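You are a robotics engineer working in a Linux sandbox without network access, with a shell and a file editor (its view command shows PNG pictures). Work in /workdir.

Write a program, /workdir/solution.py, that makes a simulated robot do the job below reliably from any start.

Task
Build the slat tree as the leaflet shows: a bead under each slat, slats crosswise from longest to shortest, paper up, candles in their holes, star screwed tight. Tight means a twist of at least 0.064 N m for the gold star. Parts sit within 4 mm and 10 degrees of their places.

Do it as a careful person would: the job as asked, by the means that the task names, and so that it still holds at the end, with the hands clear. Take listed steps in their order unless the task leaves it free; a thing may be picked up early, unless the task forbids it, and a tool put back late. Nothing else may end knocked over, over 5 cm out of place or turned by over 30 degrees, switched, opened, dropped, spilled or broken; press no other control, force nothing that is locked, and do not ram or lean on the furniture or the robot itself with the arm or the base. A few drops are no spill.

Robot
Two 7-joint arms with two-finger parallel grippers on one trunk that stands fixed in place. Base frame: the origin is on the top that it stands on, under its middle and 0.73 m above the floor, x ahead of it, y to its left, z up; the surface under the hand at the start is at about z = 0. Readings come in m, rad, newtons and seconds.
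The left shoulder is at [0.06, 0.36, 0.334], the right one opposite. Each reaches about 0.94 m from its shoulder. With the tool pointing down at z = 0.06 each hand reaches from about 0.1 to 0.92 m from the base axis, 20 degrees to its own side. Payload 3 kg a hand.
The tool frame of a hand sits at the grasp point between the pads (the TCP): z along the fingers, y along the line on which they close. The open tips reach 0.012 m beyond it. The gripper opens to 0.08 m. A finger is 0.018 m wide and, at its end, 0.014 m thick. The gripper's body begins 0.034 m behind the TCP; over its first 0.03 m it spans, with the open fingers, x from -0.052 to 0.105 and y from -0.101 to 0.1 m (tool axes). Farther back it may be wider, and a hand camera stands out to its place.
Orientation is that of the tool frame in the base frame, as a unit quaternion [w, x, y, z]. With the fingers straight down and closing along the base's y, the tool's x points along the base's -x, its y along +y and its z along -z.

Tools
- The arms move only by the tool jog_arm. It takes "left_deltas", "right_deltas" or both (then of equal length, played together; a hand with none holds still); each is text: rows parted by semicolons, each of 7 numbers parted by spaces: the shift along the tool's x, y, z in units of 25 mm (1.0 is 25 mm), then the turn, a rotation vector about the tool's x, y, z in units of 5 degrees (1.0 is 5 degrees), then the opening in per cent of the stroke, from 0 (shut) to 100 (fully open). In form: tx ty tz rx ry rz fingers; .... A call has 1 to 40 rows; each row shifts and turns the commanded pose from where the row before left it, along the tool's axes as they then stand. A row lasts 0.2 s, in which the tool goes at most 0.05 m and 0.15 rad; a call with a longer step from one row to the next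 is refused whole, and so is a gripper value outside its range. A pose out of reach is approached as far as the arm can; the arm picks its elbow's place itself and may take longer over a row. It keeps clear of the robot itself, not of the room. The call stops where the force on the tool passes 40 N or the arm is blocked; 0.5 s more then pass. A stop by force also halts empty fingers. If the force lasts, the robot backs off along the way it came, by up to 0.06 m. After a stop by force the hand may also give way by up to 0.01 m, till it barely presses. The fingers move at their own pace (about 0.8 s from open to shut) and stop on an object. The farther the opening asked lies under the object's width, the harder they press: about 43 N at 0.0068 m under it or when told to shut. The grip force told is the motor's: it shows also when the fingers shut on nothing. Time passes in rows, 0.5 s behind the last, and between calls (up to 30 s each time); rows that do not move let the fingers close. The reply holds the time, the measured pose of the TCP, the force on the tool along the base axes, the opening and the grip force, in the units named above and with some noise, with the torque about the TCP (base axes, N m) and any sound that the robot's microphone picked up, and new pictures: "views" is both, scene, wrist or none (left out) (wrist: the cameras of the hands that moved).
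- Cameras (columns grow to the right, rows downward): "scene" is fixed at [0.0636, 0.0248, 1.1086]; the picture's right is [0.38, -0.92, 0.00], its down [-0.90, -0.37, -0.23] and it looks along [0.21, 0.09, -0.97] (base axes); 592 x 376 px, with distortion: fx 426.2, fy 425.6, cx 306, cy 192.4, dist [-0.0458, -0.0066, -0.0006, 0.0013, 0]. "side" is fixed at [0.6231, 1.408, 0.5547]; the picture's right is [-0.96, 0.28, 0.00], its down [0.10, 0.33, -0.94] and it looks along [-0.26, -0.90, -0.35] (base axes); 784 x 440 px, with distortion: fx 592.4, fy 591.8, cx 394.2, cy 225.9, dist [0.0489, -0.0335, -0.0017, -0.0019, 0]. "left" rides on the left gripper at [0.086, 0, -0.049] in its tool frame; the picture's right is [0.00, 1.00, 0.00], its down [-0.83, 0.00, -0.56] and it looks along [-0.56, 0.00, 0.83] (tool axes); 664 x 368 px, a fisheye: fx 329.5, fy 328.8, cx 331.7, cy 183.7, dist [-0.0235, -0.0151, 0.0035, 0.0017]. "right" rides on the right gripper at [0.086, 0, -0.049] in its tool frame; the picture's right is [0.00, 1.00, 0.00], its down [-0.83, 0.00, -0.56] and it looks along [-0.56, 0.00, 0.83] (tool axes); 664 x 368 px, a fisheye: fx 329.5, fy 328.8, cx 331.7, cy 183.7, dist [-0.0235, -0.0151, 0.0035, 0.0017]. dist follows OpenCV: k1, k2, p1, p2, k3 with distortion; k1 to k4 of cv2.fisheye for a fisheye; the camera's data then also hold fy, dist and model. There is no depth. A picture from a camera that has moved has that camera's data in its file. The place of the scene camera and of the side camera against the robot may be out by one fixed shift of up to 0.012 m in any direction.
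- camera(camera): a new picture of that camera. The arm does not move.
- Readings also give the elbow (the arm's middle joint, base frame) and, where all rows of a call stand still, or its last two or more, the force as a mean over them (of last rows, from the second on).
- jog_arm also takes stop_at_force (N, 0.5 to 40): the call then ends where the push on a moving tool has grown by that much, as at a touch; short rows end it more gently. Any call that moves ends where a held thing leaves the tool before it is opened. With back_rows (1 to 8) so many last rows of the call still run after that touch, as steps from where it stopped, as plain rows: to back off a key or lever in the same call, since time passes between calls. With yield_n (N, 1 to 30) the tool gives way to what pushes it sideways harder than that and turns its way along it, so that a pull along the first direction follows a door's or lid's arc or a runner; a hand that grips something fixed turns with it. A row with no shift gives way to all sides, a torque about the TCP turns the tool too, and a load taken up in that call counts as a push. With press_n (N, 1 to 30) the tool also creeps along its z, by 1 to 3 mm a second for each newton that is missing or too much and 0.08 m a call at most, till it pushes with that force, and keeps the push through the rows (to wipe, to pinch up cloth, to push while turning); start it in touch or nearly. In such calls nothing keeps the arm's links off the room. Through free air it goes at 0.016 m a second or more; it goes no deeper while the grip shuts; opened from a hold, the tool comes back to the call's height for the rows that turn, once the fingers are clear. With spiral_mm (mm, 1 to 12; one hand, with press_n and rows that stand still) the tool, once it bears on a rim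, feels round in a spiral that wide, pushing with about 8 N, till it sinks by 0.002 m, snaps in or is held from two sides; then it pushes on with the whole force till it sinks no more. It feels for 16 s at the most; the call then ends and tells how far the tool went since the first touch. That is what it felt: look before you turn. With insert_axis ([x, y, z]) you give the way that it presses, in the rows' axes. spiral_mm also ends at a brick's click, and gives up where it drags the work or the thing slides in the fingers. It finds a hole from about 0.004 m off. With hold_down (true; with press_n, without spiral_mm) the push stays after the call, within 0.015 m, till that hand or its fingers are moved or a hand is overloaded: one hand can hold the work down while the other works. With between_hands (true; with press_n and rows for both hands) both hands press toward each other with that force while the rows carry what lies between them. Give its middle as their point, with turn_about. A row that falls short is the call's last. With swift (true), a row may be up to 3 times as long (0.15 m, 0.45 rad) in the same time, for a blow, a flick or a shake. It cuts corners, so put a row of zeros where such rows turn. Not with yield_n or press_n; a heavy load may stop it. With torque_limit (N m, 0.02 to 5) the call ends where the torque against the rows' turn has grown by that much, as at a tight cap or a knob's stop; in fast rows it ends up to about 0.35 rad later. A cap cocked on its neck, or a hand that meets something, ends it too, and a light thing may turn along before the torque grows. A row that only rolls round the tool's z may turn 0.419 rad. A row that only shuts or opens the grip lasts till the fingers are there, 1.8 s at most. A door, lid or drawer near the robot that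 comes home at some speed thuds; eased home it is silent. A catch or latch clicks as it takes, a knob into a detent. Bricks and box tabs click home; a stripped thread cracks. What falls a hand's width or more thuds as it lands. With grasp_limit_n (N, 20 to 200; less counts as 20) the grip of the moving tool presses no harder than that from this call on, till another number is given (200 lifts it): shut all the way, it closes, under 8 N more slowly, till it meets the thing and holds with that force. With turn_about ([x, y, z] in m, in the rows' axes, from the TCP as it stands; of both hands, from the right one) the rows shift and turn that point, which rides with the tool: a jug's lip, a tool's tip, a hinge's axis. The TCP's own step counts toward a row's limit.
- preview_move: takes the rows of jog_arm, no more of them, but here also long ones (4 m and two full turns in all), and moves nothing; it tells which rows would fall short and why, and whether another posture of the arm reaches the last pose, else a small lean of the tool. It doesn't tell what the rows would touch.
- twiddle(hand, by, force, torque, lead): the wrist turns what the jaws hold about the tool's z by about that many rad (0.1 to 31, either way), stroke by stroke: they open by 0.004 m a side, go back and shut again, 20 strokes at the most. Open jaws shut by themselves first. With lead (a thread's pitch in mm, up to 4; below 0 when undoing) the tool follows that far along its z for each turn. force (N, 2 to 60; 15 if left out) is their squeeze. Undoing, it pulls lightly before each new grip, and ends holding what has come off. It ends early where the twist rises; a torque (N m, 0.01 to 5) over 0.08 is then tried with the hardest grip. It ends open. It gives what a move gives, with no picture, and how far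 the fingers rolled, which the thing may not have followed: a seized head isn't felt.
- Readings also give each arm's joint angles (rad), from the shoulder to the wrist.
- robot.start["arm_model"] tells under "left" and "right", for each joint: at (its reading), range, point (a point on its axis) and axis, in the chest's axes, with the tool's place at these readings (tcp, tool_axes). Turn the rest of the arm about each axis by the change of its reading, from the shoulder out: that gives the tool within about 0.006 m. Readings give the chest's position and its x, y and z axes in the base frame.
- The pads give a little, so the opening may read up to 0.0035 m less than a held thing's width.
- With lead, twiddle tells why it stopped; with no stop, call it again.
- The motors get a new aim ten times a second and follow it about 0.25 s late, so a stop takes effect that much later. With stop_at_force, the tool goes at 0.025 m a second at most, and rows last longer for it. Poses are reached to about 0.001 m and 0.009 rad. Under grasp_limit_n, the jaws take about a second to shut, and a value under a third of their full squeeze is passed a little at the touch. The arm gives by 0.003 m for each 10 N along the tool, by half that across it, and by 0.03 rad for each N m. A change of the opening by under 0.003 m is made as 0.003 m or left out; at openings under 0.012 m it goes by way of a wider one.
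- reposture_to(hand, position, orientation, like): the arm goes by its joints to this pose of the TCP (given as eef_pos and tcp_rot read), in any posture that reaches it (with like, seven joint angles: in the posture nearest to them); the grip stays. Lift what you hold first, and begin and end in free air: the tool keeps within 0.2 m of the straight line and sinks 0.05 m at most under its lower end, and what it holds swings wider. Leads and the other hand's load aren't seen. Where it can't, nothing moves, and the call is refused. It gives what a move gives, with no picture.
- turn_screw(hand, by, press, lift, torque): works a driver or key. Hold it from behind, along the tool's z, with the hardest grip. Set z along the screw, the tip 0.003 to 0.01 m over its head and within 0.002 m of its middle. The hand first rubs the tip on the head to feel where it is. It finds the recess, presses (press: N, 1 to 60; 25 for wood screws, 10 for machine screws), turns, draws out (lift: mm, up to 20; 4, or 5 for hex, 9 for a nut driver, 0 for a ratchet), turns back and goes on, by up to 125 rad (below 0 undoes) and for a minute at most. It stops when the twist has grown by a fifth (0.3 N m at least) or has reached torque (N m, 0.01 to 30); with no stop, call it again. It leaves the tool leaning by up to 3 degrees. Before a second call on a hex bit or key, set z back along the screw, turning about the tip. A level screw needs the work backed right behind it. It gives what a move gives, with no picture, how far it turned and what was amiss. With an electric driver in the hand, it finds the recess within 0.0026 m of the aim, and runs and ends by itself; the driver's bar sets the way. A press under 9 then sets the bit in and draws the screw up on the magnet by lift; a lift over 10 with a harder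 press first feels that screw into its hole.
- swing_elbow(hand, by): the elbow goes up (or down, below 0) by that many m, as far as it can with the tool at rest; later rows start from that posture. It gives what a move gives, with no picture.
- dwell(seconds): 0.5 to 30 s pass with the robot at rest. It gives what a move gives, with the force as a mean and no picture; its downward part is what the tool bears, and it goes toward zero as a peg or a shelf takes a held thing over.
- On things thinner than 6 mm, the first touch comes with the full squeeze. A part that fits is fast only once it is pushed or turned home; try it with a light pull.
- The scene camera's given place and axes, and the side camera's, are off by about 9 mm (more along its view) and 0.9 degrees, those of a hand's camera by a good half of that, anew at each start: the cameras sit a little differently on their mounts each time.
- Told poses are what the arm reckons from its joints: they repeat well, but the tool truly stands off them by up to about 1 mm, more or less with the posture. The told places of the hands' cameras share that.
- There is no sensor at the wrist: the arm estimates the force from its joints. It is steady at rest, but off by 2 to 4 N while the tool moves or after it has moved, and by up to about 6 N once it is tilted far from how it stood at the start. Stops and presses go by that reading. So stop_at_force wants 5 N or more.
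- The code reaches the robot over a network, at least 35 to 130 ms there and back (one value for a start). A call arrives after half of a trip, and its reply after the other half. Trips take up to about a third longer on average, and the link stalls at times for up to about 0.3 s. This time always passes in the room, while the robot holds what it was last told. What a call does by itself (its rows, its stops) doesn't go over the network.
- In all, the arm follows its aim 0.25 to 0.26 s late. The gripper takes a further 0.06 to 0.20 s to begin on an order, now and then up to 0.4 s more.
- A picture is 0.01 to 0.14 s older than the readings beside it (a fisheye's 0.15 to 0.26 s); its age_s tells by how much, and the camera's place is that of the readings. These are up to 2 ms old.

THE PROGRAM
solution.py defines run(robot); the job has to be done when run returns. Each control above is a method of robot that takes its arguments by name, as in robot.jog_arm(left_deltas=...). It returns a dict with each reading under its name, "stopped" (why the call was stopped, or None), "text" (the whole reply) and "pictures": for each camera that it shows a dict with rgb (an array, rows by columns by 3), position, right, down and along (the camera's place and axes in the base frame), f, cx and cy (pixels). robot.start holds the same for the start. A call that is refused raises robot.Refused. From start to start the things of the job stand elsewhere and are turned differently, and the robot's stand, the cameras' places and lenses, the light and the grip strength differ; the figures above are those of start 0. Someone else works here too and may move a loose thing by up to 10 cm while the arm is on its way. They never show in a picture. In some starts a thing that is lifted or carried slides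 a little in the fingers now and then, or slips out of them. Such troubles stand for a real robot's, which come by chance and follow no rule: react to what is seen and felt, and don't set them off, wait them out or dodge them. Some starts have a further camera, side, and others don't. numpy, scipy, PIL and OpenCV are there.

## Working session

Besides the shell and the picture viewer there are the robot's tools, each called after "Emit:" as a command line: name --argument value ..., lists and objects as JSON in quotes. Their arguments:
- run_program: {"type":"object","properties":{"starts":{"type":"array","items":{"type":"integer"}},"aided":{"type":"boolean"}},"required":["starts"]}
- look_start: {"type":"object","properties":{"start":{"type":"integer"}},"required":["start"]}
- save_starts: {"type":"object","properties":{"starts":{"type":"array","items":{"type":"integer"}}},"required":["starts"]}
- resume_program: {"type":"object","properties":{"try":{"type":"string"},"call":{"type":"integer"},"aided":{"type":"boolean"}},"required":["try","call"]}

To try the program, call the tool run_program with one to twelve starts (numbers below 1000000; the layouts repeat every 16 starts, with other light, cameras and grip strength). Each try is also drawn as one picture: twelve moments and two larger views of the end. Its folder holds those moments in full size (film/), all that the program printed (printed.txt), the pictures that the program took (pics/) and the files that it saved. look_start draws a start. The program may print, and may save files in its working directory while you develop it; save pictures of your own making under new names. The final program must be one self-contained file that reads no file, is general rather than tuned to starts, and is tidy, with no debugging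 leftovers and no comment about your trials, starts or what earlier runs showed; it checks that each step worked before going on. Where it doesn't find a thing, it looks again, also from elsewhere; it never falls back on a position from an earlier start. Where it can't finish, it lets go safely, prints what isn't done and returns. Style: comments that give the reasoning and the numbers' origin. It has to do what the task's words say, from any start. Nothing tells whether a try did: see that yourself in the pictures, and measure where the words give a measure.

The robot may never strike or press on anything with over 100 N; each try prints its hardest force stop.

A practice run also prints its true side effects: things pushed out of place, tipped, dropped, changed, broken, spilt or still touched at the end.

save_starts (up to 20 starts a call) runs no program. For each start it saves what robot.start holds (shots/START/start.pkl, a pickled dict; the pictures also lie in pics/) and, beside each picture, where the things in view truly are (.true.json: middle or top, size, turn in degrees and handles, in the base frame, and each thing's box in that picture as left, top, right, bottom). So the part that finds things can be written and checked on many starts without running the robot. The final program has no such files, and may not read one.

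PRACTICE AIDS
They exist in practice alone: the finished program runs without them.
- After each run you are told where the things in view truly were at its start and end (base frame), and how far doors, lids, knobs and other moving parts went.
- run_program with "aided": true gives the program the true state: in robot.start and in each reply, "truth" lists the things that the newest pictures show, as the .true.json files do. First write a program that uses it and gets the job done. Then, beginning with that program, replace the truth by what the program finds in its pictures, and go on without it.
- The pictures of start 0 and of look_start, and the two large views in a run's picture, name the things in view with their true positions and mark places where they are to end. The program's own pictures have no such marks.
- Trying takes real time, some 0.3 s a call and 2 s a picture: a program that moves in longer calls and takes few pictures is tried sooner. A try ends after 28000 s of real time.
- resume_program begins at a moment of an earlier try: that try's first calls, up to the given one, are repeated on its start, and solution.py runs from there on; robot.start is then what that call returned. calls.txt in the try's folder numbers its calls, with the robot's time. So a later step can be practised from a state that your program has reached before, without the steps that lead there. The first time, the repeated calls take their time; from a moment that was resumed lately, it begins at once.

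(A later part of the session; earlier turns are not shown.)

```bash
cd /workdir && cat src/00_head.py src/10_geometry.py src/40_arm.py
```

```text
import itertools

import cv2
import numpy as np
from numpy.linalg import inv, norm
from scipy import ndimage
from scipy.optimize import least_squares
from scipy.spatial.transform import Rotation

UP = np.array([0.0, 0.0, 1.0])


# ---------------------------------------------------------------------------------------------
# Poses (4 x 4, or stacks of them) and solids
# ---------------------------------------------------------------------------------------------

def unit(v):
    v = np.asarray(v, float)
    return v / (np.linalg.norm(v, axis=-1, keepdims=True) + 1e-12)


def pose(position=(0, 0, 0), rotation=np.eye(3)):
    T = np.eye(4)
    T[:3, :3], T[:3, 3] = rotation, position
    return T


def shift(x=0.0, y=0.0, z=0.0):
    return pose((x, y, z))


def turn(axis, degrees):
    """Rotation about "x", "y" or "z"."""
    return pose(rotation=Rotation.from_euler(axis, degrees, degrees=True).as_matrix())


def twist(v):
    """Pose from a shift and a rotation vector."""
    return pose(v[:3], Rotation.from_rotvec(v[3:6]).as_matrix())


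def rotvec(R):
    return Rotation.from_matrix(R[..., :3, :3]).as_rotvec()


def carry(T, points):
    return np.asarray(points) @ T[:3, :3].T + T[:3, 3]


def blend(A, B, share):
    """The pose that lies `share` of the way from A to B."""
    step = Rotation.from_rotvec(share * rotvec(A[:3, :3].T @ B[:3, :3])).as_matrix()
    return pose(A[:3, 3] + share * (B[:3, 3] - A[:3, 3]), A[:3, :3] @ step)


def apart(A, B):
    """Distance (m) and angle (degrees) between two poses."""
    return norm(A[:3, 3] - B[:3, 3]), np.degrees(norm(rotvec(A[:3, :3].T @ B[:3, :3])))


def heading(T):
    """Direction of a pose's x axis about the vertical, in degrees."""
    return np.degrees(np.arctan2(T[1, 0], T[0, 0]))


def angle(a, b):
    return np.degrees(np.arccos(np.clip(unit(a) @ unit(b), -1, 1)))


def wrap(degrees, period=360):
    return (degrees + period / 2) % period - period / 2


def pointing(position, axis):
    """A pose whose z is `axis`, reached from upright by the shortest turn."""
    across = np.cross(UP, axis)
    across = unit(across) if norm(across) > 1e-9 else np.array([1.0, 0, 0])
    return twist(np.r_[position, across * np.radians(angle(UP, axis))])


def block(x, y, z, T=np.eye(4)):
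    """A solid is a list of boxes (pose, half sizes). This one spans the ranges x, y and z of T."""
    low, high = np.array([x, y, z], float).T
    return [(T @ pose((low + high) / 2), (high - low) / 2)]


def drum(radius, z, T=np.eye(4), boxes=4):
    """A cylinder, as the polygon that some crossed boxes make."""
    side = radius * np.tan(np.pi / (2 * boxes))
    return [block((-radius, radius), (-side, side), z, T @ turn("z", 180 * i / boxes))[0] for i in range(boxes)]


def moved(T, solid):
    return [(T @ frame, half) for frame, half in solid]


def stacked(solid):
    return np.array([box[0] for box in solid]), np.array([box[1] for box in solid])


def ball_gaps(centres, radii, solid):
    """Least distance from a solid of each set of balls; centres is (sets, balls, 3)."""
    frames, halves = stacked(solid)
    local = np.einsum("nsmi,mij->nsmj", centres[:, :, None] - frames[:, :3, 3], frames[:, :3, :3], optimize=True)
    return (norm(np.maximum(np.abs(local) - halves, 0), axis=-1) - radii[:, None]).min(axis=(1, 2))


def solid_gaps(poses, body, solid, far=0.04):
    """Least distance (at most `far`) from a solid of `body` at each pose, by separating axes."""
    gaps = np.full(len(poses), far)
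    if not solid or not body:
        return gaps
    (own, own_half), (other, other_half) = stacked(body), stacked(solid)
    own = poses[:, None] @ own
    offset = np.einsum("nbmi,mij->nbmj", own[:, :, None, :3, 3] - other[:, :3, 3], other[:, :3, :3], optimize=True)
    rough = norm(np.maximum(np.abs(offset) - other_half, 0), axis=-1) - norm(own_half, axis=1)[:, None]
    n, b, m = np.nonzero(rough < far)
    if len(n):
        A, B = own[n, b, :3, :3].transpose(0, 2, 1), other[m, :3, :3].transpose(0, 2, 1)
        crossed = np.cross(A[:, :, None], B[:, None]).reshape(-1, 9, 3)
        axes = unit(np.concatenate([A, B, crossed + 1e-9], axis=1))
        spans = [(np.abs(axes @ M.transpose(0, 2, 1)) * half[:, None]).sum(-1)
                 for M, half in ((A, own_half[b]), (B, other_half[m]))]
        between = np.abs((axes * (own[n, b, :3, 3] - other[m, :3, 3])[:, None]).sum(-1))
        np.minimum.at(gaps, n, (between - spans[0] - spans[1]).max(axis=1))
    return gaps


def hidden(eye, points, solid):
    """Which points lie behind (or in) a solid, seen from `eye`."""
    if not solid or not len(points):
        return np.zeros(len(points), bool)
    frames, halves = stacked(solid)
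    start = np.einsum("mi,mij->mj", eye - frames[:, :3, 3], frames[:, :3, :3])
    way = np.einsum("ni,mij->nmj", points - eye, frames[:, :3, :3]) + 1e-12
    a, b = (-halves - start) / way, (halves - start) / way
    enters, leaves = np.minimum(a, b).max(-1), np.maximum(a, b).min(-1)
    return ((enters < leaves) & (enters < 1) & (leaves > 0)).any(axis=1)


# ---------------------------------------------------------------------------------------------
# The arms' kinematics and shape
# ---------------------------------------------------------------------------------------------

# The hand in its tool frame, from the data sheet and from pictures taken with the other hand:
# body, the box on its -x side, the camera's stalk and the camera on its +x side.
PALM = (block((-0.021, 0.021), (-0.101, 0.101), (-0.06, -0.034))
        + block((-0.032, 0.032), (-0.104, 0.102), (-0.13, -0.06))
        + block((-0.052, -0.02), (-0.017, 0.017), (-0.078, -0.041))
        + block((-0.04, 0.04), (-0.007, 0.007), (-0.007, 0.007), shift(0.06, 0, -0.072) @ turn("y", -24))
        + block((-0.016, 0.016), (-0.017, 0.017), (-0.028, 0.002), shift(0.086, 0, -0.049) @ turn("y", -34)))
TIP = 0.012  # the finger tips reach this far beyond the TCP


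def fingers(gap):
    solid = []
    for side in (-1, 1):
        solid += block((-0.009, 0.009), sorted((side * gap / 2, side * (gap / 2 + 0.014))), (-0.008, TIP))
        solid += block((-0.011, 0.011), sorted((side * (gap / 2 + 0.004), side * (gap / 2 + 0.026))), (-0.034, -0.008))
    return solid


def downward(yaw=0.0, lean=0.0):
    """Fingers down. At yaw 0 the camera is on the robot's side; a lean above 0 raises the camera."""
    return turn("z", yaw) @ turn("y", 180 + lean)


class Arm:
    """Joint axes from the robot's own model, with balls around the links."""

    def __init__(self, name, start):
        model = start["arm_model"][name]
        chest = pose(start["chest position"], np.array(start["chest axes"]).T)
        self.name = name
        self.zero = np.array(model["at"])
        self.low, self.high = np.array(model["range"]).T
        self.points = carry(chest, model["point"])
        self.axes = unit(np.array(model["axis"]) @ chest[:3, :3].T)
        self.tool = chest @ pose(model["tcp"], Rotation.from_matrix(np.array(model["tool_axes"]).T).as_matrix())
        self.shoulder = self.points[1]
        self.sense = np.sign(self.axes[0, 2])  # the left arm counts its rolling joints the other way

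        # Link sizes as the scene camera shows them. The forearm passes the wrist on one side.
        p, a, z = self.points, self.axes, self.tool[:3, 2]
        upper, fore = unit(p[2] - p[1]), a[4] * np.sign(a[4] @ (p[4] - p[3]))
        balls = [(0, p[1] - d * UP, 0.058) for d in (0.1, 0.16)]
        balls += [(0, p[1] + d * a[1], 0.062) for d in (-0.07, 0, 0.07)]
        balls += [(0, p[1] - 0.075 * UP - 0.045 * a[1], 0.058)]
        balls += [(1, p[1] + d * upper, 0.06) for d in (0.1, 0.17, 0.24, 0.3)]
        balls += [(3, p[3] + d * a[3], 0.06) for d in (-0.055, 0, 0.055)]
        balls += [(3, p[4] - d * fore, 0.06) for d in (0.33, 0.27, 0.21)]
        balls += [(4, p[4] - d * fore + 0.08 * a[5], 0.04) for d in (0.15, 0.11, 0.06)]
        balls += [(4, p[4] + 0.07 * a[5], 0.058), (5, p[4], 0.055)]
        balls += [(5, p[6] + d * z, 0.055) for d in (-0.04, 0.02)] + [(6, p[6] + 0.075 * z, 0.05)]
        self.link, self.centres, self.radii = (np.array(column) for column in zip(*balls))
        at = pose(self.shoulder * [1, 1, 0])
        self.stand = (drum(0.072, (0, 0.07), at) + drum(0.062, (0.07, 0.16), at)
                      + block((-0.15, 0.0), (-0.095, 0.095), (0, 0.02), at)
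                      + block((-0.15, 0.0), (-0.07, 0.07), (0, 0.13), at))

    def links(self, q):
        """How each link has moved from where the model gives it: (postures, 7, 4, 4)."""
        steps = np.tile(np.eye(4), (len(q), 7, 1, 1))
        turns = ((q - self.zero)[:, :, None] * self.axes).reshape(-1, 3)
        steps[..., :3, :3] = Rotation.from_rotvec(turns).as_matrix().reshape(-1, 7, 3, 3)
        steps[..., :3, 3] = self.points - np.einsum("njab,jb->nja", steps[..., :3, :3], self.points)
        for j in range(1, 7):
            steps[:, j] = steps[:, j - 1] @ steps[:, j]
        return steps

    def tools(self, q):
        return self.links(q)[:, 6] @ self.tool

    def balls(self, q):
        links = self.links(q)[:, self.link]
        return np.einsum("nbij,bj->nbi", links[..., :3, :3], self.centres) + links[..., :3, 3]

    def strain(self, q):
        """A cost of postures, and its slope: near a joint's end, or with the elbow swung out."""
        over = np.maximum(0.35 - (self.high - q), 0) - np.maximum(0.35 - (q - self.low), 0)
        swing = np.array([0, 0, 0.25, 0, 0.1, 0, 0])
        return (8 * over ** 2 + swing * q ** 2).sum(-1), 16 * over + 2 * swing * q

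    def solve(self, q, goals, rounds=40, ease=0.0):
        """Damped least squares from the postures q. With `ease` the elbow also seeks less strain."""
        q = q.copy()
        for i in range(rounds + 1):
            links = self.links(q)
            tools = links[:, 6] @ self.tool
            miss = np.c_[goals[:, :3, 3] - tools[:, :3, 3],
                         0.3 * rotvec(goals[:, :3, :3] @ tools[:, :3, :3].transpose(0, 2, 1))]
            if i == rounds:
                return q, norm(miss, axis=1) < 0.001
            axes = np.einsum("njab,jb->nja", links[..., :3, :3], self.axes)
            points = np.einsum("njab,jb->nja", links[..., :3, :3], self.points) + links[..., :3, 3]
            J = np.concatenate([np.cross(axes, tools[:, None, :3, 3] - points), 0.3 * axes], axis=2)
            wish = -np.clip(ease * self.strain(q)[1], -0.15, 0.15) * (i < rounds - 6)
            rest = miss - np.einsum("nja,nj->na", J, wish)
            step = wish + (J @ np.linalg.solve(J.transpose(0, 2, 1) @ J + 1e-4 * np.eye(6), rest[..., None]))[..., 0]
            step /= np.maximum(1, np.abs(step).max(axis=1, keepdims=True) / 0.4)
            q = np.clip(q + step, self.low + 0.02, self.high - 0.02)

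    def postures(self, goals, swings=(0.0,)):
        """Elbow-up postures for each goal: (goals, tries, 7), and which of them reach it."""
        wrists = goals[:, :3, 3] - 0.2 * goals[:, :3, 2] - self.shoulder
        bearing = np.arctan2(wrists[:, 1], wrists[:, 0])
        yaw = np.arctan2(-goals[:, 0, 1], goals[:, 1, 1])
        roll = wrap(self.sense * (bearing - yaw) - (self.low[6] + self.high[6]) / 2, 2 * np.pi)
        seeds = np.tile([0, 0, 0, 2.3, 0, 0.85, 0], (len(goals), len(swings), 1)).astype(float)
        seeds[..., 0] = self.sense * bearing[:, None] - swings
        seeds[..., 2] = swings
        seeds[..., 6] = (roll + (self.low[6] + self.high[6]) / 2)[:, None]
        seeds = np.clip(seeds, self.low + 0.1, self.high - 0.1).reshape(-1, 7)
        q, reached = self.solve(seeds, np.repeat(goals, len(swings), axis=0), ease=0.15)
        return q.reshape(len(goals), -1, 7), reached.reshape(len(goals), -1)
```

```bash
cd /workdir && cat tmp/lib0.py tmp/cam.py tmp/g.py tmp/tr.py; cat solution.py | tail -80
```

```text
import numpy as np, json, pickle, time
from scipy.spatial.transform import Rotation as Rot
import cv2
def q2R(q): return Rot.from_quat([q[1],q[2],q[3],q[0]]).as_matrix()
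def R2q(R):
    x,y,z,w=Rot.from_matrix(R).as_quat(); return [w,x,y,z]
DOWN=np.diag([-1.,1,-1])
def Rz(a): return Rot.from_euler('z',a,degrees=True).as_matrix()
def Ry(a): return Rot.from_euler('y',a,degrees=True).as_matrix()
def Rx(a): return Rot.from_euler('x',a,degrees=True).as_matrix()
def log(*a): print(*a,file=open('log.txt','a'))
class A:
    def __init__(s,robot):
        s.r=robot; s.last=robot.start; s.open={'left':100,'right':100}; s.n=0
    def pose(s,h): return np.array(s.last[h+'_eef_pos']),q2R(s.last[h+'_tcp_rot'])
    def rows(s,h,p,R,op,step=0.04,n=None):
        p0,R0=s.pose(h); p=np.array(p,float)
        rv=Rot.from_matrix(R0.T@R).as_rotvec()
        n=n or int(max(1,np.ceil(np.linalg.norm(p-p0)/step),np.ceil(np.linalg.norm(rv)/0.14)))
        out=[];Rc=R0
        for i in range(n):
            d=Rc.T@(p-p0)/n
            out.append(list(d/0.025)+list(np.degrees(rv/n)/5)+[op])
            Rc=Rc@Rot.from_rotvec(rv/n).as_matrix()
        return out
    def jog(s,h,rows,**k):
        t='; '.join(' '.join('%.5f'%v for v in r) for r in rows)
        k.setdefault('views','none')
        s.last=s.r.jog_arm(**{h+'_deltas':t},**k)
        if s.last['stopped']: print('STOPPED',s.last['stopped'])
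        return s.last
    def move(s,h,p,R=None,op=None,step=0.04,n=None,**k):
        if R is None: R=s.pose(h)[1]
        if op is not None: s.open[h]=op
        r=s.jog(h,s.rows(h,p,R,s.open[h],step,n),**k)
        pp,RR=s.pose(h)
        log(h,'t=%.1f'%r['clock'],'to',np.round(p,4),'err mm',np.round((pp-p)*1000,1),'deg',np.round(np.degrees(Rot.from_matrix(RR@R.T).as_rotvec()),2),'F',r[h+'_force'],'gap',r[h+'_finger_gap'],'q',r[h+'_joint angles'])
        return r
    def snap(s,cam,name):
        r=s.r.camera(camera=cam)
        pickle.dump(r,open(name+'.pkl','wb'))
        cv2.imwrite(name+'.png',r['pictures'][cam]['rgb'][:,:,::-1])
        return r
    def look(s,h,target,dist,R,name):
        along=R@np.array([-0.5625,0,0.8268])
        cam=np.array(target)-along*dist
        p=cam-R@np.array([0.086,0,-0.049])
        s.move(h,p,R)
        return s.snap(h,name)
class B(A):
    """tracks the commanded pose"""
    def __init__(s,robot):
        A.__init__(s,robot); s.cmd={h:A.pose(s,h) for h in ('left','right')}
        s.open={h:min(100,s.last[h+'_finger_gap']/0.0008) if s.last[h+'_gripper_force']<5 else 0 for h in ('left','right')}
    def sync(s,h): s.cmd[h]=s.pose(h)
    def seg(s,p0,R0,p,R,op,step):
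        rv=Rot.from_matrix(R0.T@R).as_rotvec()
        n=int(max(1,np.ceil(np.linalg.norm(p-p0)/step-1e-6),np.ceil(np.linalg.norm(rv)/0.14)))
        out=[];Rc=R0
        for i in range(n):
            out.append(list(Rc.T@(p-p0)/n/0.025)+list(np.degrees(rv/n)/5)+[op]); Rc=Rc@Rot.from_rotvec(rv/n).as_matrix()
        return out
    def move(s,h,p,R=None,op=None,step=0.04,still=0,**k):
        p0,R0=s.cmd[h]; p=np.array(p,float)
        if R is None: R=R0
        if op is not None: s.open[h]=op
        d=np.linalg.norm(p-p0); o=s.open[h]
        if d>0.008 and step>0.005:
            pm=p-(p-p0)/d*0.004; rows=s.seg(p0,R0,pm,R,o,step)+s.seg(pm,R,p,R,o,0.005)
        else: rows=s.seg(p0,R0,p,R,o,step)
        r=s.jog(h,rows+[[0]*6+[o]]*still,**k)
        pp,RR=s.pose(h)
        s.cmd[h]=(p,R)
        if r['stopped'] or np.linalg.norm(pp-p)>0.003 or (d>0.008 and step>0.005): s.sync(h)
        log(h[0],'t=%.1f'%r['clock'],'at',np.round(pp*1000,1),'err',np.round((pp-p)*1000,1),np.round(np.degrees(Rot.from_matrix(RR@R.T).as_rotvec()),1),'F',r[h+'_force'],'gap',r[h+'_finger_gap'],r[h+'_gripper_force'],r['stopped'] or '',r.get('sound',''))
        return r
    def rel(s,h,d,**k): return s.move(h,s.cmd[h][0]+np.array(d),**k)
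    def grip(s,h,op,**k):
        s.open[h]=op; r=s.jog(h,[[0]*6+[op]],**k)
        log(h[0],'grip',op,'gap',r[h+'_finger_gap'],r[h+'_gripper_force'],'F',r[h+'_force'],r['stopped'] or '',[l for l in r['text'].split('\n') if 'sound' in l or 'hear' in l]); return r
    def snap(s,cam,name):
        s.r.dwell(seconds=0.5); r=A.snap(s,cam,name); return r
def log(*a): print(*a,file=open('log.txt','a'))
def jog(s,h,rows,**k):
    t='; '.join(' '.join('%.5f'%v for v in r) for r in rows)
    k.setdefault('views','none')
    s.last=s.r.jog_arm(**{h+'_deltas':t},**k); return s.last
A.jog=jog
import numpy as np,cv2,pickle
from scipy.spatial.transform import Rotation as Rot
from scipy.optimize import least_squares
class Cam:
    def __init__(s,pic,cal=None):
        s.rgb=pic['rgb']; s.pic=pic
        R=np.array([pic['right'],pic['down'],pic['along']]).T
        s.R0=Rot.from_matrix(R).as_matrix(); s.t0=np.array(pic['position'],float)
        s.f=np.array([pic['f'],pic['fy']]); s.c=np.array([pic['cx'],pic['cy']]); s.k=np.array(pic['dist']); s.fish=pic['model']=='fisheye'
        s.set(np.zeros(6) if cal is None else cal)
    def set(s,cal):
        s.R=s.R0@Rot.from_rotvec(cal[3:6]).as_matrix(); s.t=s.t0+s.R0@cal[:3]
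    def pix(s,v):
        r=np.hypot(v[...,0],v[...,1])+1e-12; th=np.arctan2(r,v[...,2]); t2=th*th; k=s.k
        d=th*(1+t2*(k[0]+t2*(k[1]+t2*(k[2]+t2*k[3]))))
        return v[...,:2]*(d/r)[...,None]*s.f+s.c
    def proj(s,P): return s.pix((np.asarray(P)-s.t)@s.R)
    def dirs(s,uv):
        m=(np.asarray(uv,float)-s.c)/s.f; d=np.linalg.norm(m,axis=-1)+1e-12; th=d.copy(); k=s.k
        for _ in range(8):
            t2=th*th; th=d/(1+t2*(k[0]+t2*(k[1]+t2*(k[2]+t2*k[3]))))
        return np.concatenate([m*(np.sin(th)/d)[...,None],np.cos(th)[...,None]],-1)
    def ray(s,uv): return s.dirs(uv)@s.R.T
    def on(s,uv,z):
        r=s.ray(uv); return s.t+r*((z-s.t[2])/r[...,2])[...,None]
    def ortho(s,x0,x1,y0,y1,z,res):
        xs=np.arange(x0,x1,res); ys=np.arange(y0,y1,res)
        X,Y=np.meshgrid(xs,ys,indexing='ij'); uv=s.proj(np.stack([X,Y,np.full_like(X,z)],-1)).astype(np.float32)
        return cv2.remap(s.rgb,uv[...,0],uv[...,1],cv2.INTER_CUBIC)
def load(f,cal=None):
    d=pickle.load(open(f,'rb')); (k,p),=d['pictures'].items(); c=Cam(p,cal); c.d=d; c.name=k; return c
def tri(cams,uvs):
    A=np.zeros((3,3));b=np.zeros(3)
    for c,uv in zip(cams,uvs):
        r=c.ray(np.array(uv,float)); M=np.eye(3)-np.outer(r,r); A+=M;b+=M@c.t
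    P=np.linalg.solve(A,b); return P,[np.round(c.proj(P)-uv,1) for c,uv in zip(cams,uvs)]
def _pix(s,v):
    if s.fish: return Cam._fp(s,v)
    m=v[...,:2]/v[...,2:]; x,y=m[...,0],m[...,1]; r2=x*x+y*y; k=s.k; a=1+r2*(k[0]+r2*(k[1]+r2*k[4]))
    return np.stack([x*a+2*k[2]*x*y+k[3]*(r2+2*x*x),y*a+k[2]*(r2+2*y*y)+2*k[3]*x*y],-1)*s.f+s.c
def _dirs(s,uv):
    if s.fish: return Cam._fd(s,uv)
    uv=np.asarray(uv,float); m=cv2.undistortPoints(uv.reshape(-1,1,2),np.array([[s.f[0],0,s.c[0]],[0,s.f[1],s.c[1]],[0,0,1]]),s.k).reshape(uv.shape)
    v=np.concatenate([m,np.ones_like(m[...,:1])],-1); return v/np.linalg.norm(v,axis=-1,keepdims=True)
Cam._fp=Cam.pix; Cam.pix=_pix; Cam._fd=Cam.dirs; Cam.dirs=_dirs
import sys,cv2,numpy as np
# usage: g.py out cols scale rot180 files...
out,cols,sc,rot=sys.argv[1],int(sys.argv[2]),float(sys.argv[3]),int(sys.argv[4])
ims=[]
for f in sys.argv[5:]:
    im=cv2.imread(f)
    if rot: im=im[::-1,::-1]
    im=cv2.resize(im,None,fx=sc,fy=sc,interpolation=cv2.INTER_CUBIC if sc>=1 else cv2.INTER_AREA)
    cv2.putText(im,f.split('/')[-1][:-4],(5,16),0,0.55,(0,255,255),1)
    ims.append(im)
h=max(i.shape[0] for i in ims);w=max(i.shape[1] for i in ims)
ims=[np.pad(i,((0,h-i.shape[0]),(0,w-i.shape[1]),(0,0))) for i in ims]
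while len(ims)%cols: ims.append(np.zeros_like(ims[0]))
cv2.imwrite(out,np.vstack([np.hstack(ims[i:i+cols]) for i in range(0,len(ims),cols)]))
import json,glob
for s in range(16):
    seen={}
    for f in glob.glob(f'shots/{s}/pics/*.true.json'):
        for t in json.load(open(f))['things']:
            seen[(t['name'],tuple(t.get('centre',t.get('top',[]))))]=t
    print('== ',s)
    out=[]
    for k in sorted(seen):
        t=seen[k]
        nm=t['name'].replace(' tree slat','').replace('red spacer ','').replace('wooden peg ','')
        if nm in('bead','candle','longest','extra long','long','medium','short','shortest'):
            c=t['centre']
            out.append(f"{nm}({c[0]},{c[1]},{c[2]}"+(f" y{t['yaw']:.0f}" if nm not in('bead','candle') else '')+(f" T{t['tilt']}" if t['tilt'] else '')+")")
        else: out.append('\n   '+str({a:b for a,b in t.items() if a!='box'}))
    print(' '.join(out))
        k.setdefault('views','none')
        s.last=s.r.jog_arm(**{h+'_deltas':t},**k)
        if s.last['stopped']: print('STOPPED',s.last['stopped'])
        return s.last
    def move(s,h,p,R=None,op=None,step=0.04,n=None,**k):
        if R is None: R=s.pose(h)[1]
        if op is not None: s.open[h]=op
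        r=s.jog(h,s.rows(h,p,R,s.open[h],step,n),**k)
        pp,RR=s.pose(h)
        log(h,'t=%.1f'%r['clock'],'to',np.round(p,4),'err mm',np.round((pp-p)*1000,1),'deg',np.round(np.degrees(Rot.from_matrix(RR@R.T).as_rotvec()),2),'F',r[h+'_force'],'gap',r[h+'_finger_gap'],'q',r[h+'_joint angles'])
        return r
    def snap(s,cam,name):
        r=s.r.camera(camera=cam)
        pickle.dump(r,open(name+'.pkl','wb'))
        cv2.imwrite(name+'.png',r['pictures'][cam]['rgb'][:,:,::-1])
        return r
    def look(s,h,target,dist,R,name):
        along=R@np.array([-0.5625,0,0.8268])
        cam=np.array(target)-along*dist
        p=cam-R@np.array([0.086,0,-0.049])
        s.move(h,p,R)
        return s.snap(h,name)
class B(A):
    """tracks the commanded pose"""
    def __init__(s,robot):
        A.__init__(s,robot); s.cmd={h:A.pose(s,h) for h in ('left','right')}
        s.open={h:min(100,s.last[h+'_finger_gap']/0.0008) if s.last[h+'_gripper_force']<5 else 0 for h in ('left','right')}
    def sync(s,h): s.cmd[h]=s.pose(h)
    def seg(s,p0,R0,p,R,op,step):
        rv=Rot.from_matrix(R0.T@R).as_rotvec()
        n=int(max(1,np.ceil(np.linalg.norm(p-p0)/step-1e-6),np.ceil(np.linalg.norm(rv)/0.14)))
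        out=[];Rc=R0
        for i in range(n):
            out.append(list(Rc.T@(p-p0)/n/0.025)+list(np.degrees(rv/n)/5)+[op]); Rc=Rc@Rot.from_rotvec(rv/n).as_matrix()
        return out
    def move(s,h,p,R=None,op=None,step=0.04,still=0,**k):
        p0,R0=s.cmd[h]; p=np.array(p,float)
        if R is None: R=R0
        if op is not None: s.open[h]=op
        d=np.linalg.norm(p-p0); o=s.open[h]
        if d>0.008 and step>0.005:
            pm=p-(p-p0)/d*0.004; rows=s.seg(p0,R0,pm,R,o,step)+s.seg(pm,R,p,R,o,0.005)
        else: rows=s.seg(p0,R0,p,R,o,step)
        r=s.jog(h,rows+[[0]*6+[o]]*still,**k)
        pp,RR=s.pose(h)
        s.cmd[h]=(p,R)
        if r['stopped'] or np.linalg.norm(pp-p)>0.003 or (d>0.008 and step>0.005): s.sync(h)
        log(h[0],'t=%.1f'%r['clock'],'at',np.round(pp*1000,1),'err',np.round((pp-p)*1000,1),np.round(np.degrees(Rot.from_matrix(RR@R.T).as_rotvec()),1),'F',r[h+'_force'],'gap',r[h+'_finger_gap'],r[h+'_gripper_force'],r['stopped'] or '',r.get('sound',''))
        return r
    def rel(s,h,d,**k): return s.move(h,s.cmd[h][0]+np.array(d),**k)
    def grip(s,h,op,**k):
        s.open[h]=op; r=s.jog(h,[[0]*6+[op]],**k)
        log(h[0],'grip',op,'gap',r[h+'_finger_gap'],r[h+'_gripper_force'],'F',r[h+'_force'],r['stopped'] or '',[l for l in r['text'].split('\n') if 'sound' in l or 'hear' in l]); return r
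    def snap(s,cam,name):
        s.r.dwell(seconds=0.5); r=A.snap(s,cam,name); return r
def log(*a): print(*a,file=open('log.txt','a'))
def jog(s,h,rows,**k):
    t='; '.join(' '.join('%.5f'%v for v in r) for r in rows)
    k.setdefault('views','none')
    s.last=s.r.jog_arm(**{h+'_deltas':t},**k); return s.last
A.jog=jog
def run(robot):
    a=B(robot); L='left'
    a.move('right',[0.42,-0.45,0.35],DOWN)
    a.move(L,[0.42,0.3,0.33],DOWN)
    a.move(L,[0.45,-0.15,0.3],DOWN)
    S=np.array([0.505,-0.155,0.018])
    for i,(yaw,tilt,d) in enumerate([(0,34,0.16),(0,10,0.14),(0,-10,0.16),(-45,10,0.14),(-90,10,0.14),(-135,10,0.14),(-135,-10,0.16),(-90,34,0.14)]):
        a.look(L,S,d,Rz(yaw)@DOWN@Ry(tilt),'st%d'%i)
    a.move(L,[0.45,-0.1,0.2],DOWN)
    C=np.array([0.404,-0.056,0.04])
    for i,(yaw,tilt,d) in enumerate([(0,34,0.16),(0,0,0.14),(0,-20,0.18),(-45,0,0.14)]):
        a.look(L,C,d,Rz(yaw)@DOWN@Ry(tilt),'ca%d'%i)
    a.move(L,[0.404,-0.056,0.10],DOWN,op=35); a.snap(L,'ca4')
    a.move(L,[0.404,-0.056,0.047],step=0.01); a.snap(L,'ca5')
    a.grip(L,0); a.rel(L,[0,0,0.05],step=0.005); a.snap(L,'ca6')
    a.move(L,[0.404,-0.056,0.20],DOWN@Ry(25)); a.snap(L,'ca7')
    a.move(L,[0.404,-0.0,0.30],DOWN)
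    a.move('right',[0.404,-0.3,0.35],Rz(90)@DOWN@Ry(-56))
    a.move('right',[0.404,-0.13,0.39]); a.snap('right','ca8')
```

View /workdir/start0/pics/000_scene.png

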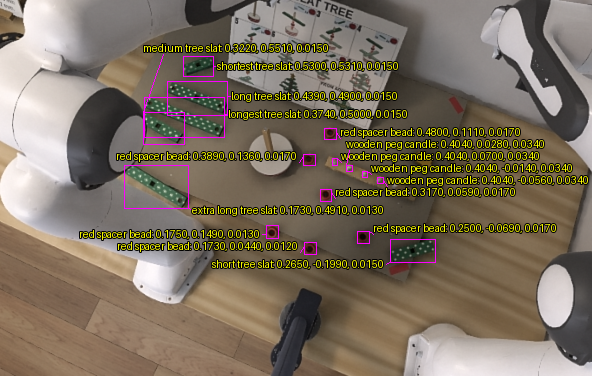

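View /workdir/start0/pics/000_side.png

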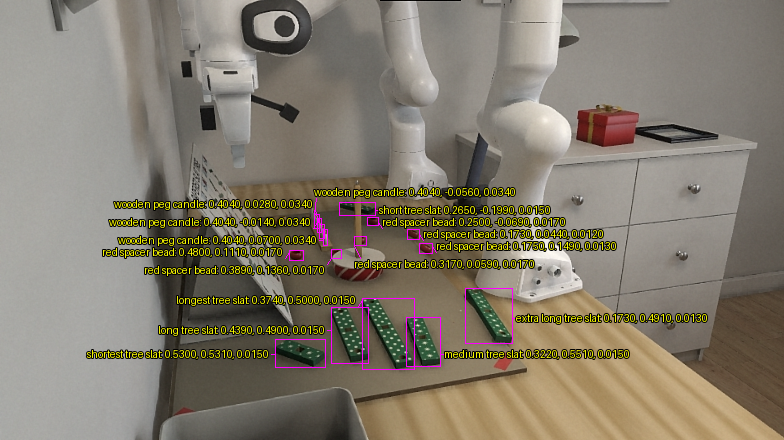

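```bash
cd /workdir && python3 tmp/tr.py; ls runs/*/ | head -120
```

```text
==  0
extra long(0.173,0.491,0.013 y82 T13) long(0.439,0.49,0.015 y-90) longest(0.374,0.5,0.015 y-90) medium(0.322,0.551,0.015 y-97) bead(0.173,0.044,0.012 T25) bead(0.175,0.149,0.013 T29) bead(0.25,-0.069,0.017) bead(0.317,0.059,0.017) bead(0.389,0.136,0.017) bead(0.48,0.111,0.017) short(0.265,-0.199,0.015 y127) shortest(0.53,0.531,0.015 y132) candle(0.404,-0.056,0.034) candle(0.404,-0.014,0.034) candle(0.404,0.028,0.034) candle(0.404,0.07,0.034)
==  1
extra long(0.23,0.497,0.015 y-85) long(0.439,0.54,0.015 y-90) longest(0.374,0.55,0.015 y-90) medium(0.309,0.52,0.015 y-90) bead(0.206,0.085,0.017) bead(0.209,-0.006,0.017) bead(0.258,-0.166,0.014 T42) bead(0.284,0.086,0.017) bead(0.339,-0.104,0.017) bead(0.446,-0.081,0.017) short(0.478,0.159,0.015 y64) shortest(0.572,0.535,0.015 y-158) candle(0.404,-0.006,0.034) candle(0.404,0.036,0.034) candle(0.404,0.078,0.034) candle(0.404,0.12,0.034)
==  2
extra long(0.207,0.51,0.015 y68) long(0.439,0.44,0.015 y-90) longest(0.374,0.45,0.015 y-90) medium(0.309,0.42,0.015 y-90) bead(0.175,0.052,0.013 T29) bead(0.195,-0.041,0.017) bead(0.276,-0.146,0.017) bead(0.451,-0.175,0.017) bead(0.479,0.049,0.017) bead(0.498,0.156,0.017) short(0.484,-0.06,0.015 y-90) shortest(0.528,0.427,0.015 y-169) candle(0.404,-0.106,0.034) candle(0.404,-0.064,0.034) candle(0.404,-0.022,0.034) candle(0.404,0.02,0.034)
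==  3
extra long(0.254,0.196,0.015 y93) long(0.439,0.24,0.015 y-90) longest(0.374,0.25,0.015 y-90) medium(0.133,0.181,0.006 y91) bead(0.194,-0.149,0.017) bead(0.203,-0.087,0.017) bead(0.245,-0.414,0.017) bead(0.424,-0.452,0.017) bead(0.511,-0.409,0.017) bead(0.543,-0.287,0.017) short(0.456,-0.186,0.015 y-88) shortest(0.513,0.268,0.015 y126) candle(0.404,-0.306,0.034) candle(0.404,-0.264,0.034) candle(0.404,-0.222,0.034) candle(0.404,-0.18,0.034)
==  4
extra long(0.244,0.495,0.015 y-90) long(0.45,0.512,0.015 y-104) longest(0.315,0.491,0.015 y-76) medium(0.172,0.445,0.012 y96 T16) bead(0.178,-0.054,0.014 T41) bead(0.19,0.102,0.017) bead(0.204,-0.154,0.017) bead(0.366,-0.171,0.017) bead(0.466,-0.137,0.017) bead(0.484,0.104,0.017) short(0.491,-0.036,0.015 y81) shortest(0.546,0.531,0.015 y-48) candle(0.404,-0.056,0.034) candle(0.404,-0.014,0.034) candle(0.404,0.028,0.034) candle(0.404,0.07,0.034)
==  5
extra long(0.23,0.408,0.015 y-105) long(0.439,0.44,0.015 y-90) longest(0.375,0.479,0.015 y-96) medium(0.309,0.42,0.015 y-90) bead(0.177,0.035,0.013 T34) bead(0.178,-0.047,0.014 T37) bead(0.311,0.089,0.017) bead(0.32,-0.267,0.013 T36) bead(0.34,-0.118,0.017) bead(0.57,-0.09,0.017) short(0.482,-0.11,0.015 y-138) shortest(0.553,0.423,0.015 y-173) candle(0.404,-0.106,0.034) candle(0.404,-0.064,0.034) candle(0.404,-0.022,0.034) candle(0.404,0.02,0.034)
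==  6
extra long(0.104,0.481,0.013 y-12 T4) long(0.389,0.49,0.015 y-90) longest(0.324,0.5,0.015 y-90) medium(0.251,0.439,0.015 y85) bead(0.139,-0.069,0.017) bead(0.168,0.086,0.017) bead(0.214,0.2,0.017) bead(0.234,-0.219,0.012 T28) bead(0.305,0.085,0.017) bead(0.447,-0.166,0.017) short(0.326,-0.221,0.013 y139 T9) shortest(0.49,0.512,0.015 y-82) candle(0.354,-0.056,0.034) candle(0.354,-0.014,0.034) candle(0.354,0.028,0.034) candle(0.354,0.07,0.034)
==  7
extra long(0.176,0.543,0.014 y39 T5) long(0.439,0.54,0.015 y-90) longest(0.374,0.55,0.015 y-90) medium(0.309,0.52,0.015 y-90) bead(0.177,0.089,0.013 T34) bead(0.234,0.11,0.017) bead(0.242,0.06,0.017) bead(0.243,0.241,0.017) bead(0.491,0.374,0.017) bead(0.52,-0.068,0.017) short(0.285,-0.087,0.015 y145) shortest(0.564,0.576,0.015 y-25) candle(0.404,-0.006,0.034) candle(0.404,0.036,0.034) candle(0.404,0.078,0.034) candle(0.404,0.12,0.034)
==  8
extra long(0.137,0.578,0.015 y76) long(0.389,0.54,0.015 y-90) longest(0.324,0.55,0.015 y-90) medium(0.259,0.52,0.015 y-90) bead(0.212,0.229,0.017) bead(0.214,0.105,0.017) bead(0.222,-0.102,0.017) bead(0.224,0.162,0.017) bead(0.285,-0.167,0.013 T36) bead(0.299,0.147,0.017) short(0.468,0.026,0.015 y17) shortest(0.511,0.568,0.015 y33) candle(0.354,-0.006,0.034) candle(0.354,0.036,0.034) candle(0.354,0.078,0.034) candle(0.354,0.12,0.034)
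==  9
extra long(0.239,0.577,0.015 y84) long(0.143,0.524,0.006 y-84) longest(0.374,0.55,0.015 y-90) medium(0.324,0.648,0.015 y-92) bead(0.174,0.153,0.012 T27) bead(0.176,0.236,0.013 T32) bead(0.2,0.069,0.017) bead(0.24,0.181,0.017) bead(0.352,0.115,0.017) bead(0.426,-0.141,0.017) short(0.327,-0.17,0.013 y-15 T14) shortest(0.504,0.5,0.015 y-90) candle(0.404,-0.006,0.034) candle(0.404,0.036,0.034) candle(0.404,0.078,0.034) candle(0.404,0.12,0.034)
==  10
extra long(0.133,0.534,0.015 y-111 T10) long(0.419,0.496,0.015 y89) longest(0.324,0.5,0.015 y-90) medium(0.259,0.47,0.015 y-90) bead(0.127,-0.132,0.013 T35) bead(0.174,-0.205,0.017) bead(0.232,-0.078,0.017) bead(0.337,-0.197,0.017) bead(0.392,0.03,0.017) bead(0.483,-0.061,0.017) short(0.435,-0.141,0.015 y35) shortest(0.519,0.5,0.015 y-118) candle(0.354,-0.056,0.034) candle(0.354,-0.014,0.034) candle(0.354,0.028,0.034) candle(0.354,0.07,0.034)
==  11
extra long(0.244,0.545,0.015 y-90) long(0.439,0.54,0.015 y-90) longest(0.157,0.512,0.012 y-72 T7) medium(0.309,0.52,0.015 y-90) bead(0.223,-0.085,0.017) bead(0.317,-0.098,0.017) bead(0.322,0.132,0.017) bead(0.358,0.038,0.017) bead(0.376,-0.131,0.017) bead(0.494,0.135,0.017) short(0.479,-0.058,0.015 y42) shortest(0.58,0.561,0.015 y-52) candle(0.404,-0.006,0.034) candle(0.404,0.036,0.034) candle(0.404,0.078,0.034) candle(0.404,0.12,0.034)
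==  12
extra long(0.244,0.445,0.015 y-90) long(0.451,0.425,0.015 y88) longest(0.374,0.45,0.015 y-90) medium(0.186,0.412,0.015 y-81) bead(0.177,-0.022,0.013 T36) bead(0.185,-0.164,0.017) bead(0.277,0.048,0.017) bead(0.344,-0.03,0.017) bead(0.399,-0.253,0.017) bead(0.405,0.082,0.017) short(0.498,-0.153,0.015 y26) shortest(0.566,0.476,0.015 y89) candle(0.404,-0.106,0.034) candle(0.404,-0.064,0.034) candle(0.404,-0.022,0.034) candle(0.404,0.02,0.034)
==  13
extra long(0.208,0.534,0.015 y-173) long(0.443,0.429,0.015 y-79) longest(0.358,0.428,0.015 y87) medium(0.203,0.389,0.015 y-64) bead(0.289,-0.112,0.017) bead(0.378,-0.244,0.017) bead(0.425,0.079,0.017) bead(0.477,-0.221,0.017) bead(0.529,-0.162,0.017) bead(0.57,-0.063,0.017) short(0.484,-0.06,0.015 y-90) shortest(0.533,0.433,0.015 y-165) candle(0.404,-0.106,0.034) candle(0.404,-0.064,0.034) candle(0.404,-0.022,0.034) candle(0.404,0.02,0.034)
==  14
extra long(0.217,0.456,0.015 y-116) long(0.432,0.438,0.015 y101) longest(0.374,0.4,0.015 y-90) medium(0.309,0.37,0.015 y-90) bead(0.178,0.025,0.014 T39) bead(0.196,-0.068,0.017) bead(0.229,-0.224,0.017) bead(0.299,-0.32,0.012 T27) bead(0.492,-0.043,0.017) bead(0.527,-0.173,0.017) short(0.454,-0.161,0.015 y79) shortest(0.523,0.437,0.015 y-25) candle(0.404,-0.156,0.034) candle(0.404,-0.114,0.034) candle(0.404,-0.072,0.034) candle(0.404,-0.03,0.034)
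==  15
extra long(0.244,0.395,0.015 y-90) long(0.447,0.445,0.015 y91) longest(0.186,0.323,0.015 y-83) medium(0.309,0.37,0.015 y-90) bead(0.194,0.082,0.017) bead(0.302,-0.137,0.017) bead(0.337,0.038,0.017) bead(0.36,-0.097,0.017) bead(0.451,-0.018,0.017) bead(0.493,0.054,0.017) short(0.56,-0.185,0.015 y-38) shortest(0.52,0.404,0.015 y-134) candle(0.404,-0.156,0.034) candle(0.404,-0.114,0.034) candle(0.404,-0.072,0.034) candle(0.404,-0.03,0.034)
runs/002_start0/:
bead0.pkl
bead0.png
calls.txt
candle0.pkl
candle0.png
film
film.png
leaf0.pkl
leaf0.png
leaf1.pkl
leaf1.png
leaf2.pkl
leaf2.png
leaf3.pkl
leaf3.png
leaf4.pkl
leaf4.png
pics
printed.txt
r0.pkl
r0.png
rod0.pkl
rod0.png
rod1.pkl
rod1.png
scene.pkl
scene.png
side.pkl
side.png
slat0.pkl
slat0.png
solution.py
star0.pkl
star0.png

runs/003_start0/:
calls.txt
film
film.png
h0.pkl
h0.png
h1.pkl
h1.png
h2.pkl
h2.png
h3.pkl
h3.png
h4.pkl
h4.png
h5.pkl
h5.png
pics
printed.txt
solution.py

runs/004_start0/:
calls.txt
cl00.pkl
cl00.png
cl01.pkl
cl01.png
cl02.pkl
cl02.png
cl03.pkl
cl03.png
cl04.pkl
cl04.png
cl05.pkl
cl05.png
cl06.pkl
cl06.png
cl07.pkl
cl07.png
cl08.pkl
cl08.png
cl09.pkl
cl09.png
cl10.pkl
cl10.png
cl11.pkl
cl11.png
film
film.png
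fl000.pkl
fl000.png
fl020.pkl
fl020.png
fl040.pkl
fl040.png
fl060.pkl
fl060.png
fl080.pkl
fl080.png
fl100.pkl
fl100.png
log.txt
pics
printed.txt
rod0.pkl
rod0.png
rod1.pkl
rod1.png
rod2.pkl
rod2.png
rod3.pkl
rod3.png
rod4.pkl
rod4.png
rod5.pkl
rod5.png
rod6.pkl
rod6.png
rod7.pkl
rod7.png
solution.py
steps.pkl

runs/005_start0/:
b0.pkl
```

```bash
cd /workdir && ls runs/005_start0 runs/006_start0 | grep png | tr '\n' ' ' && python3 tmp/g.py tmp/a.png 2 1.2 1 runs/002_start0/leaf1.png runs/002_start0/leaf2.png runs/002_start0/leaf3.png runs/002_start0/leaf4.png && python3 tmp/g.py tmp/b.png 3 0.9 0 runs/006_start0/st[0-7].png runs/006_start0/ca[0-8].png
```

```text
b0.png b1.png b2.png b2r.png b3.png b3r.png b4r.png film.png s0.png s1.png s1r.png s2.png s2r.png s3r.png s4r.png s5.png ca0.png ca1.png ca2.png ca3.png ca4.png ca5.png ca6.png ca7.png ca8.png film.png st0.png st1.png st2.png st3.png st4.png st5.png st6.png st7.png 
```

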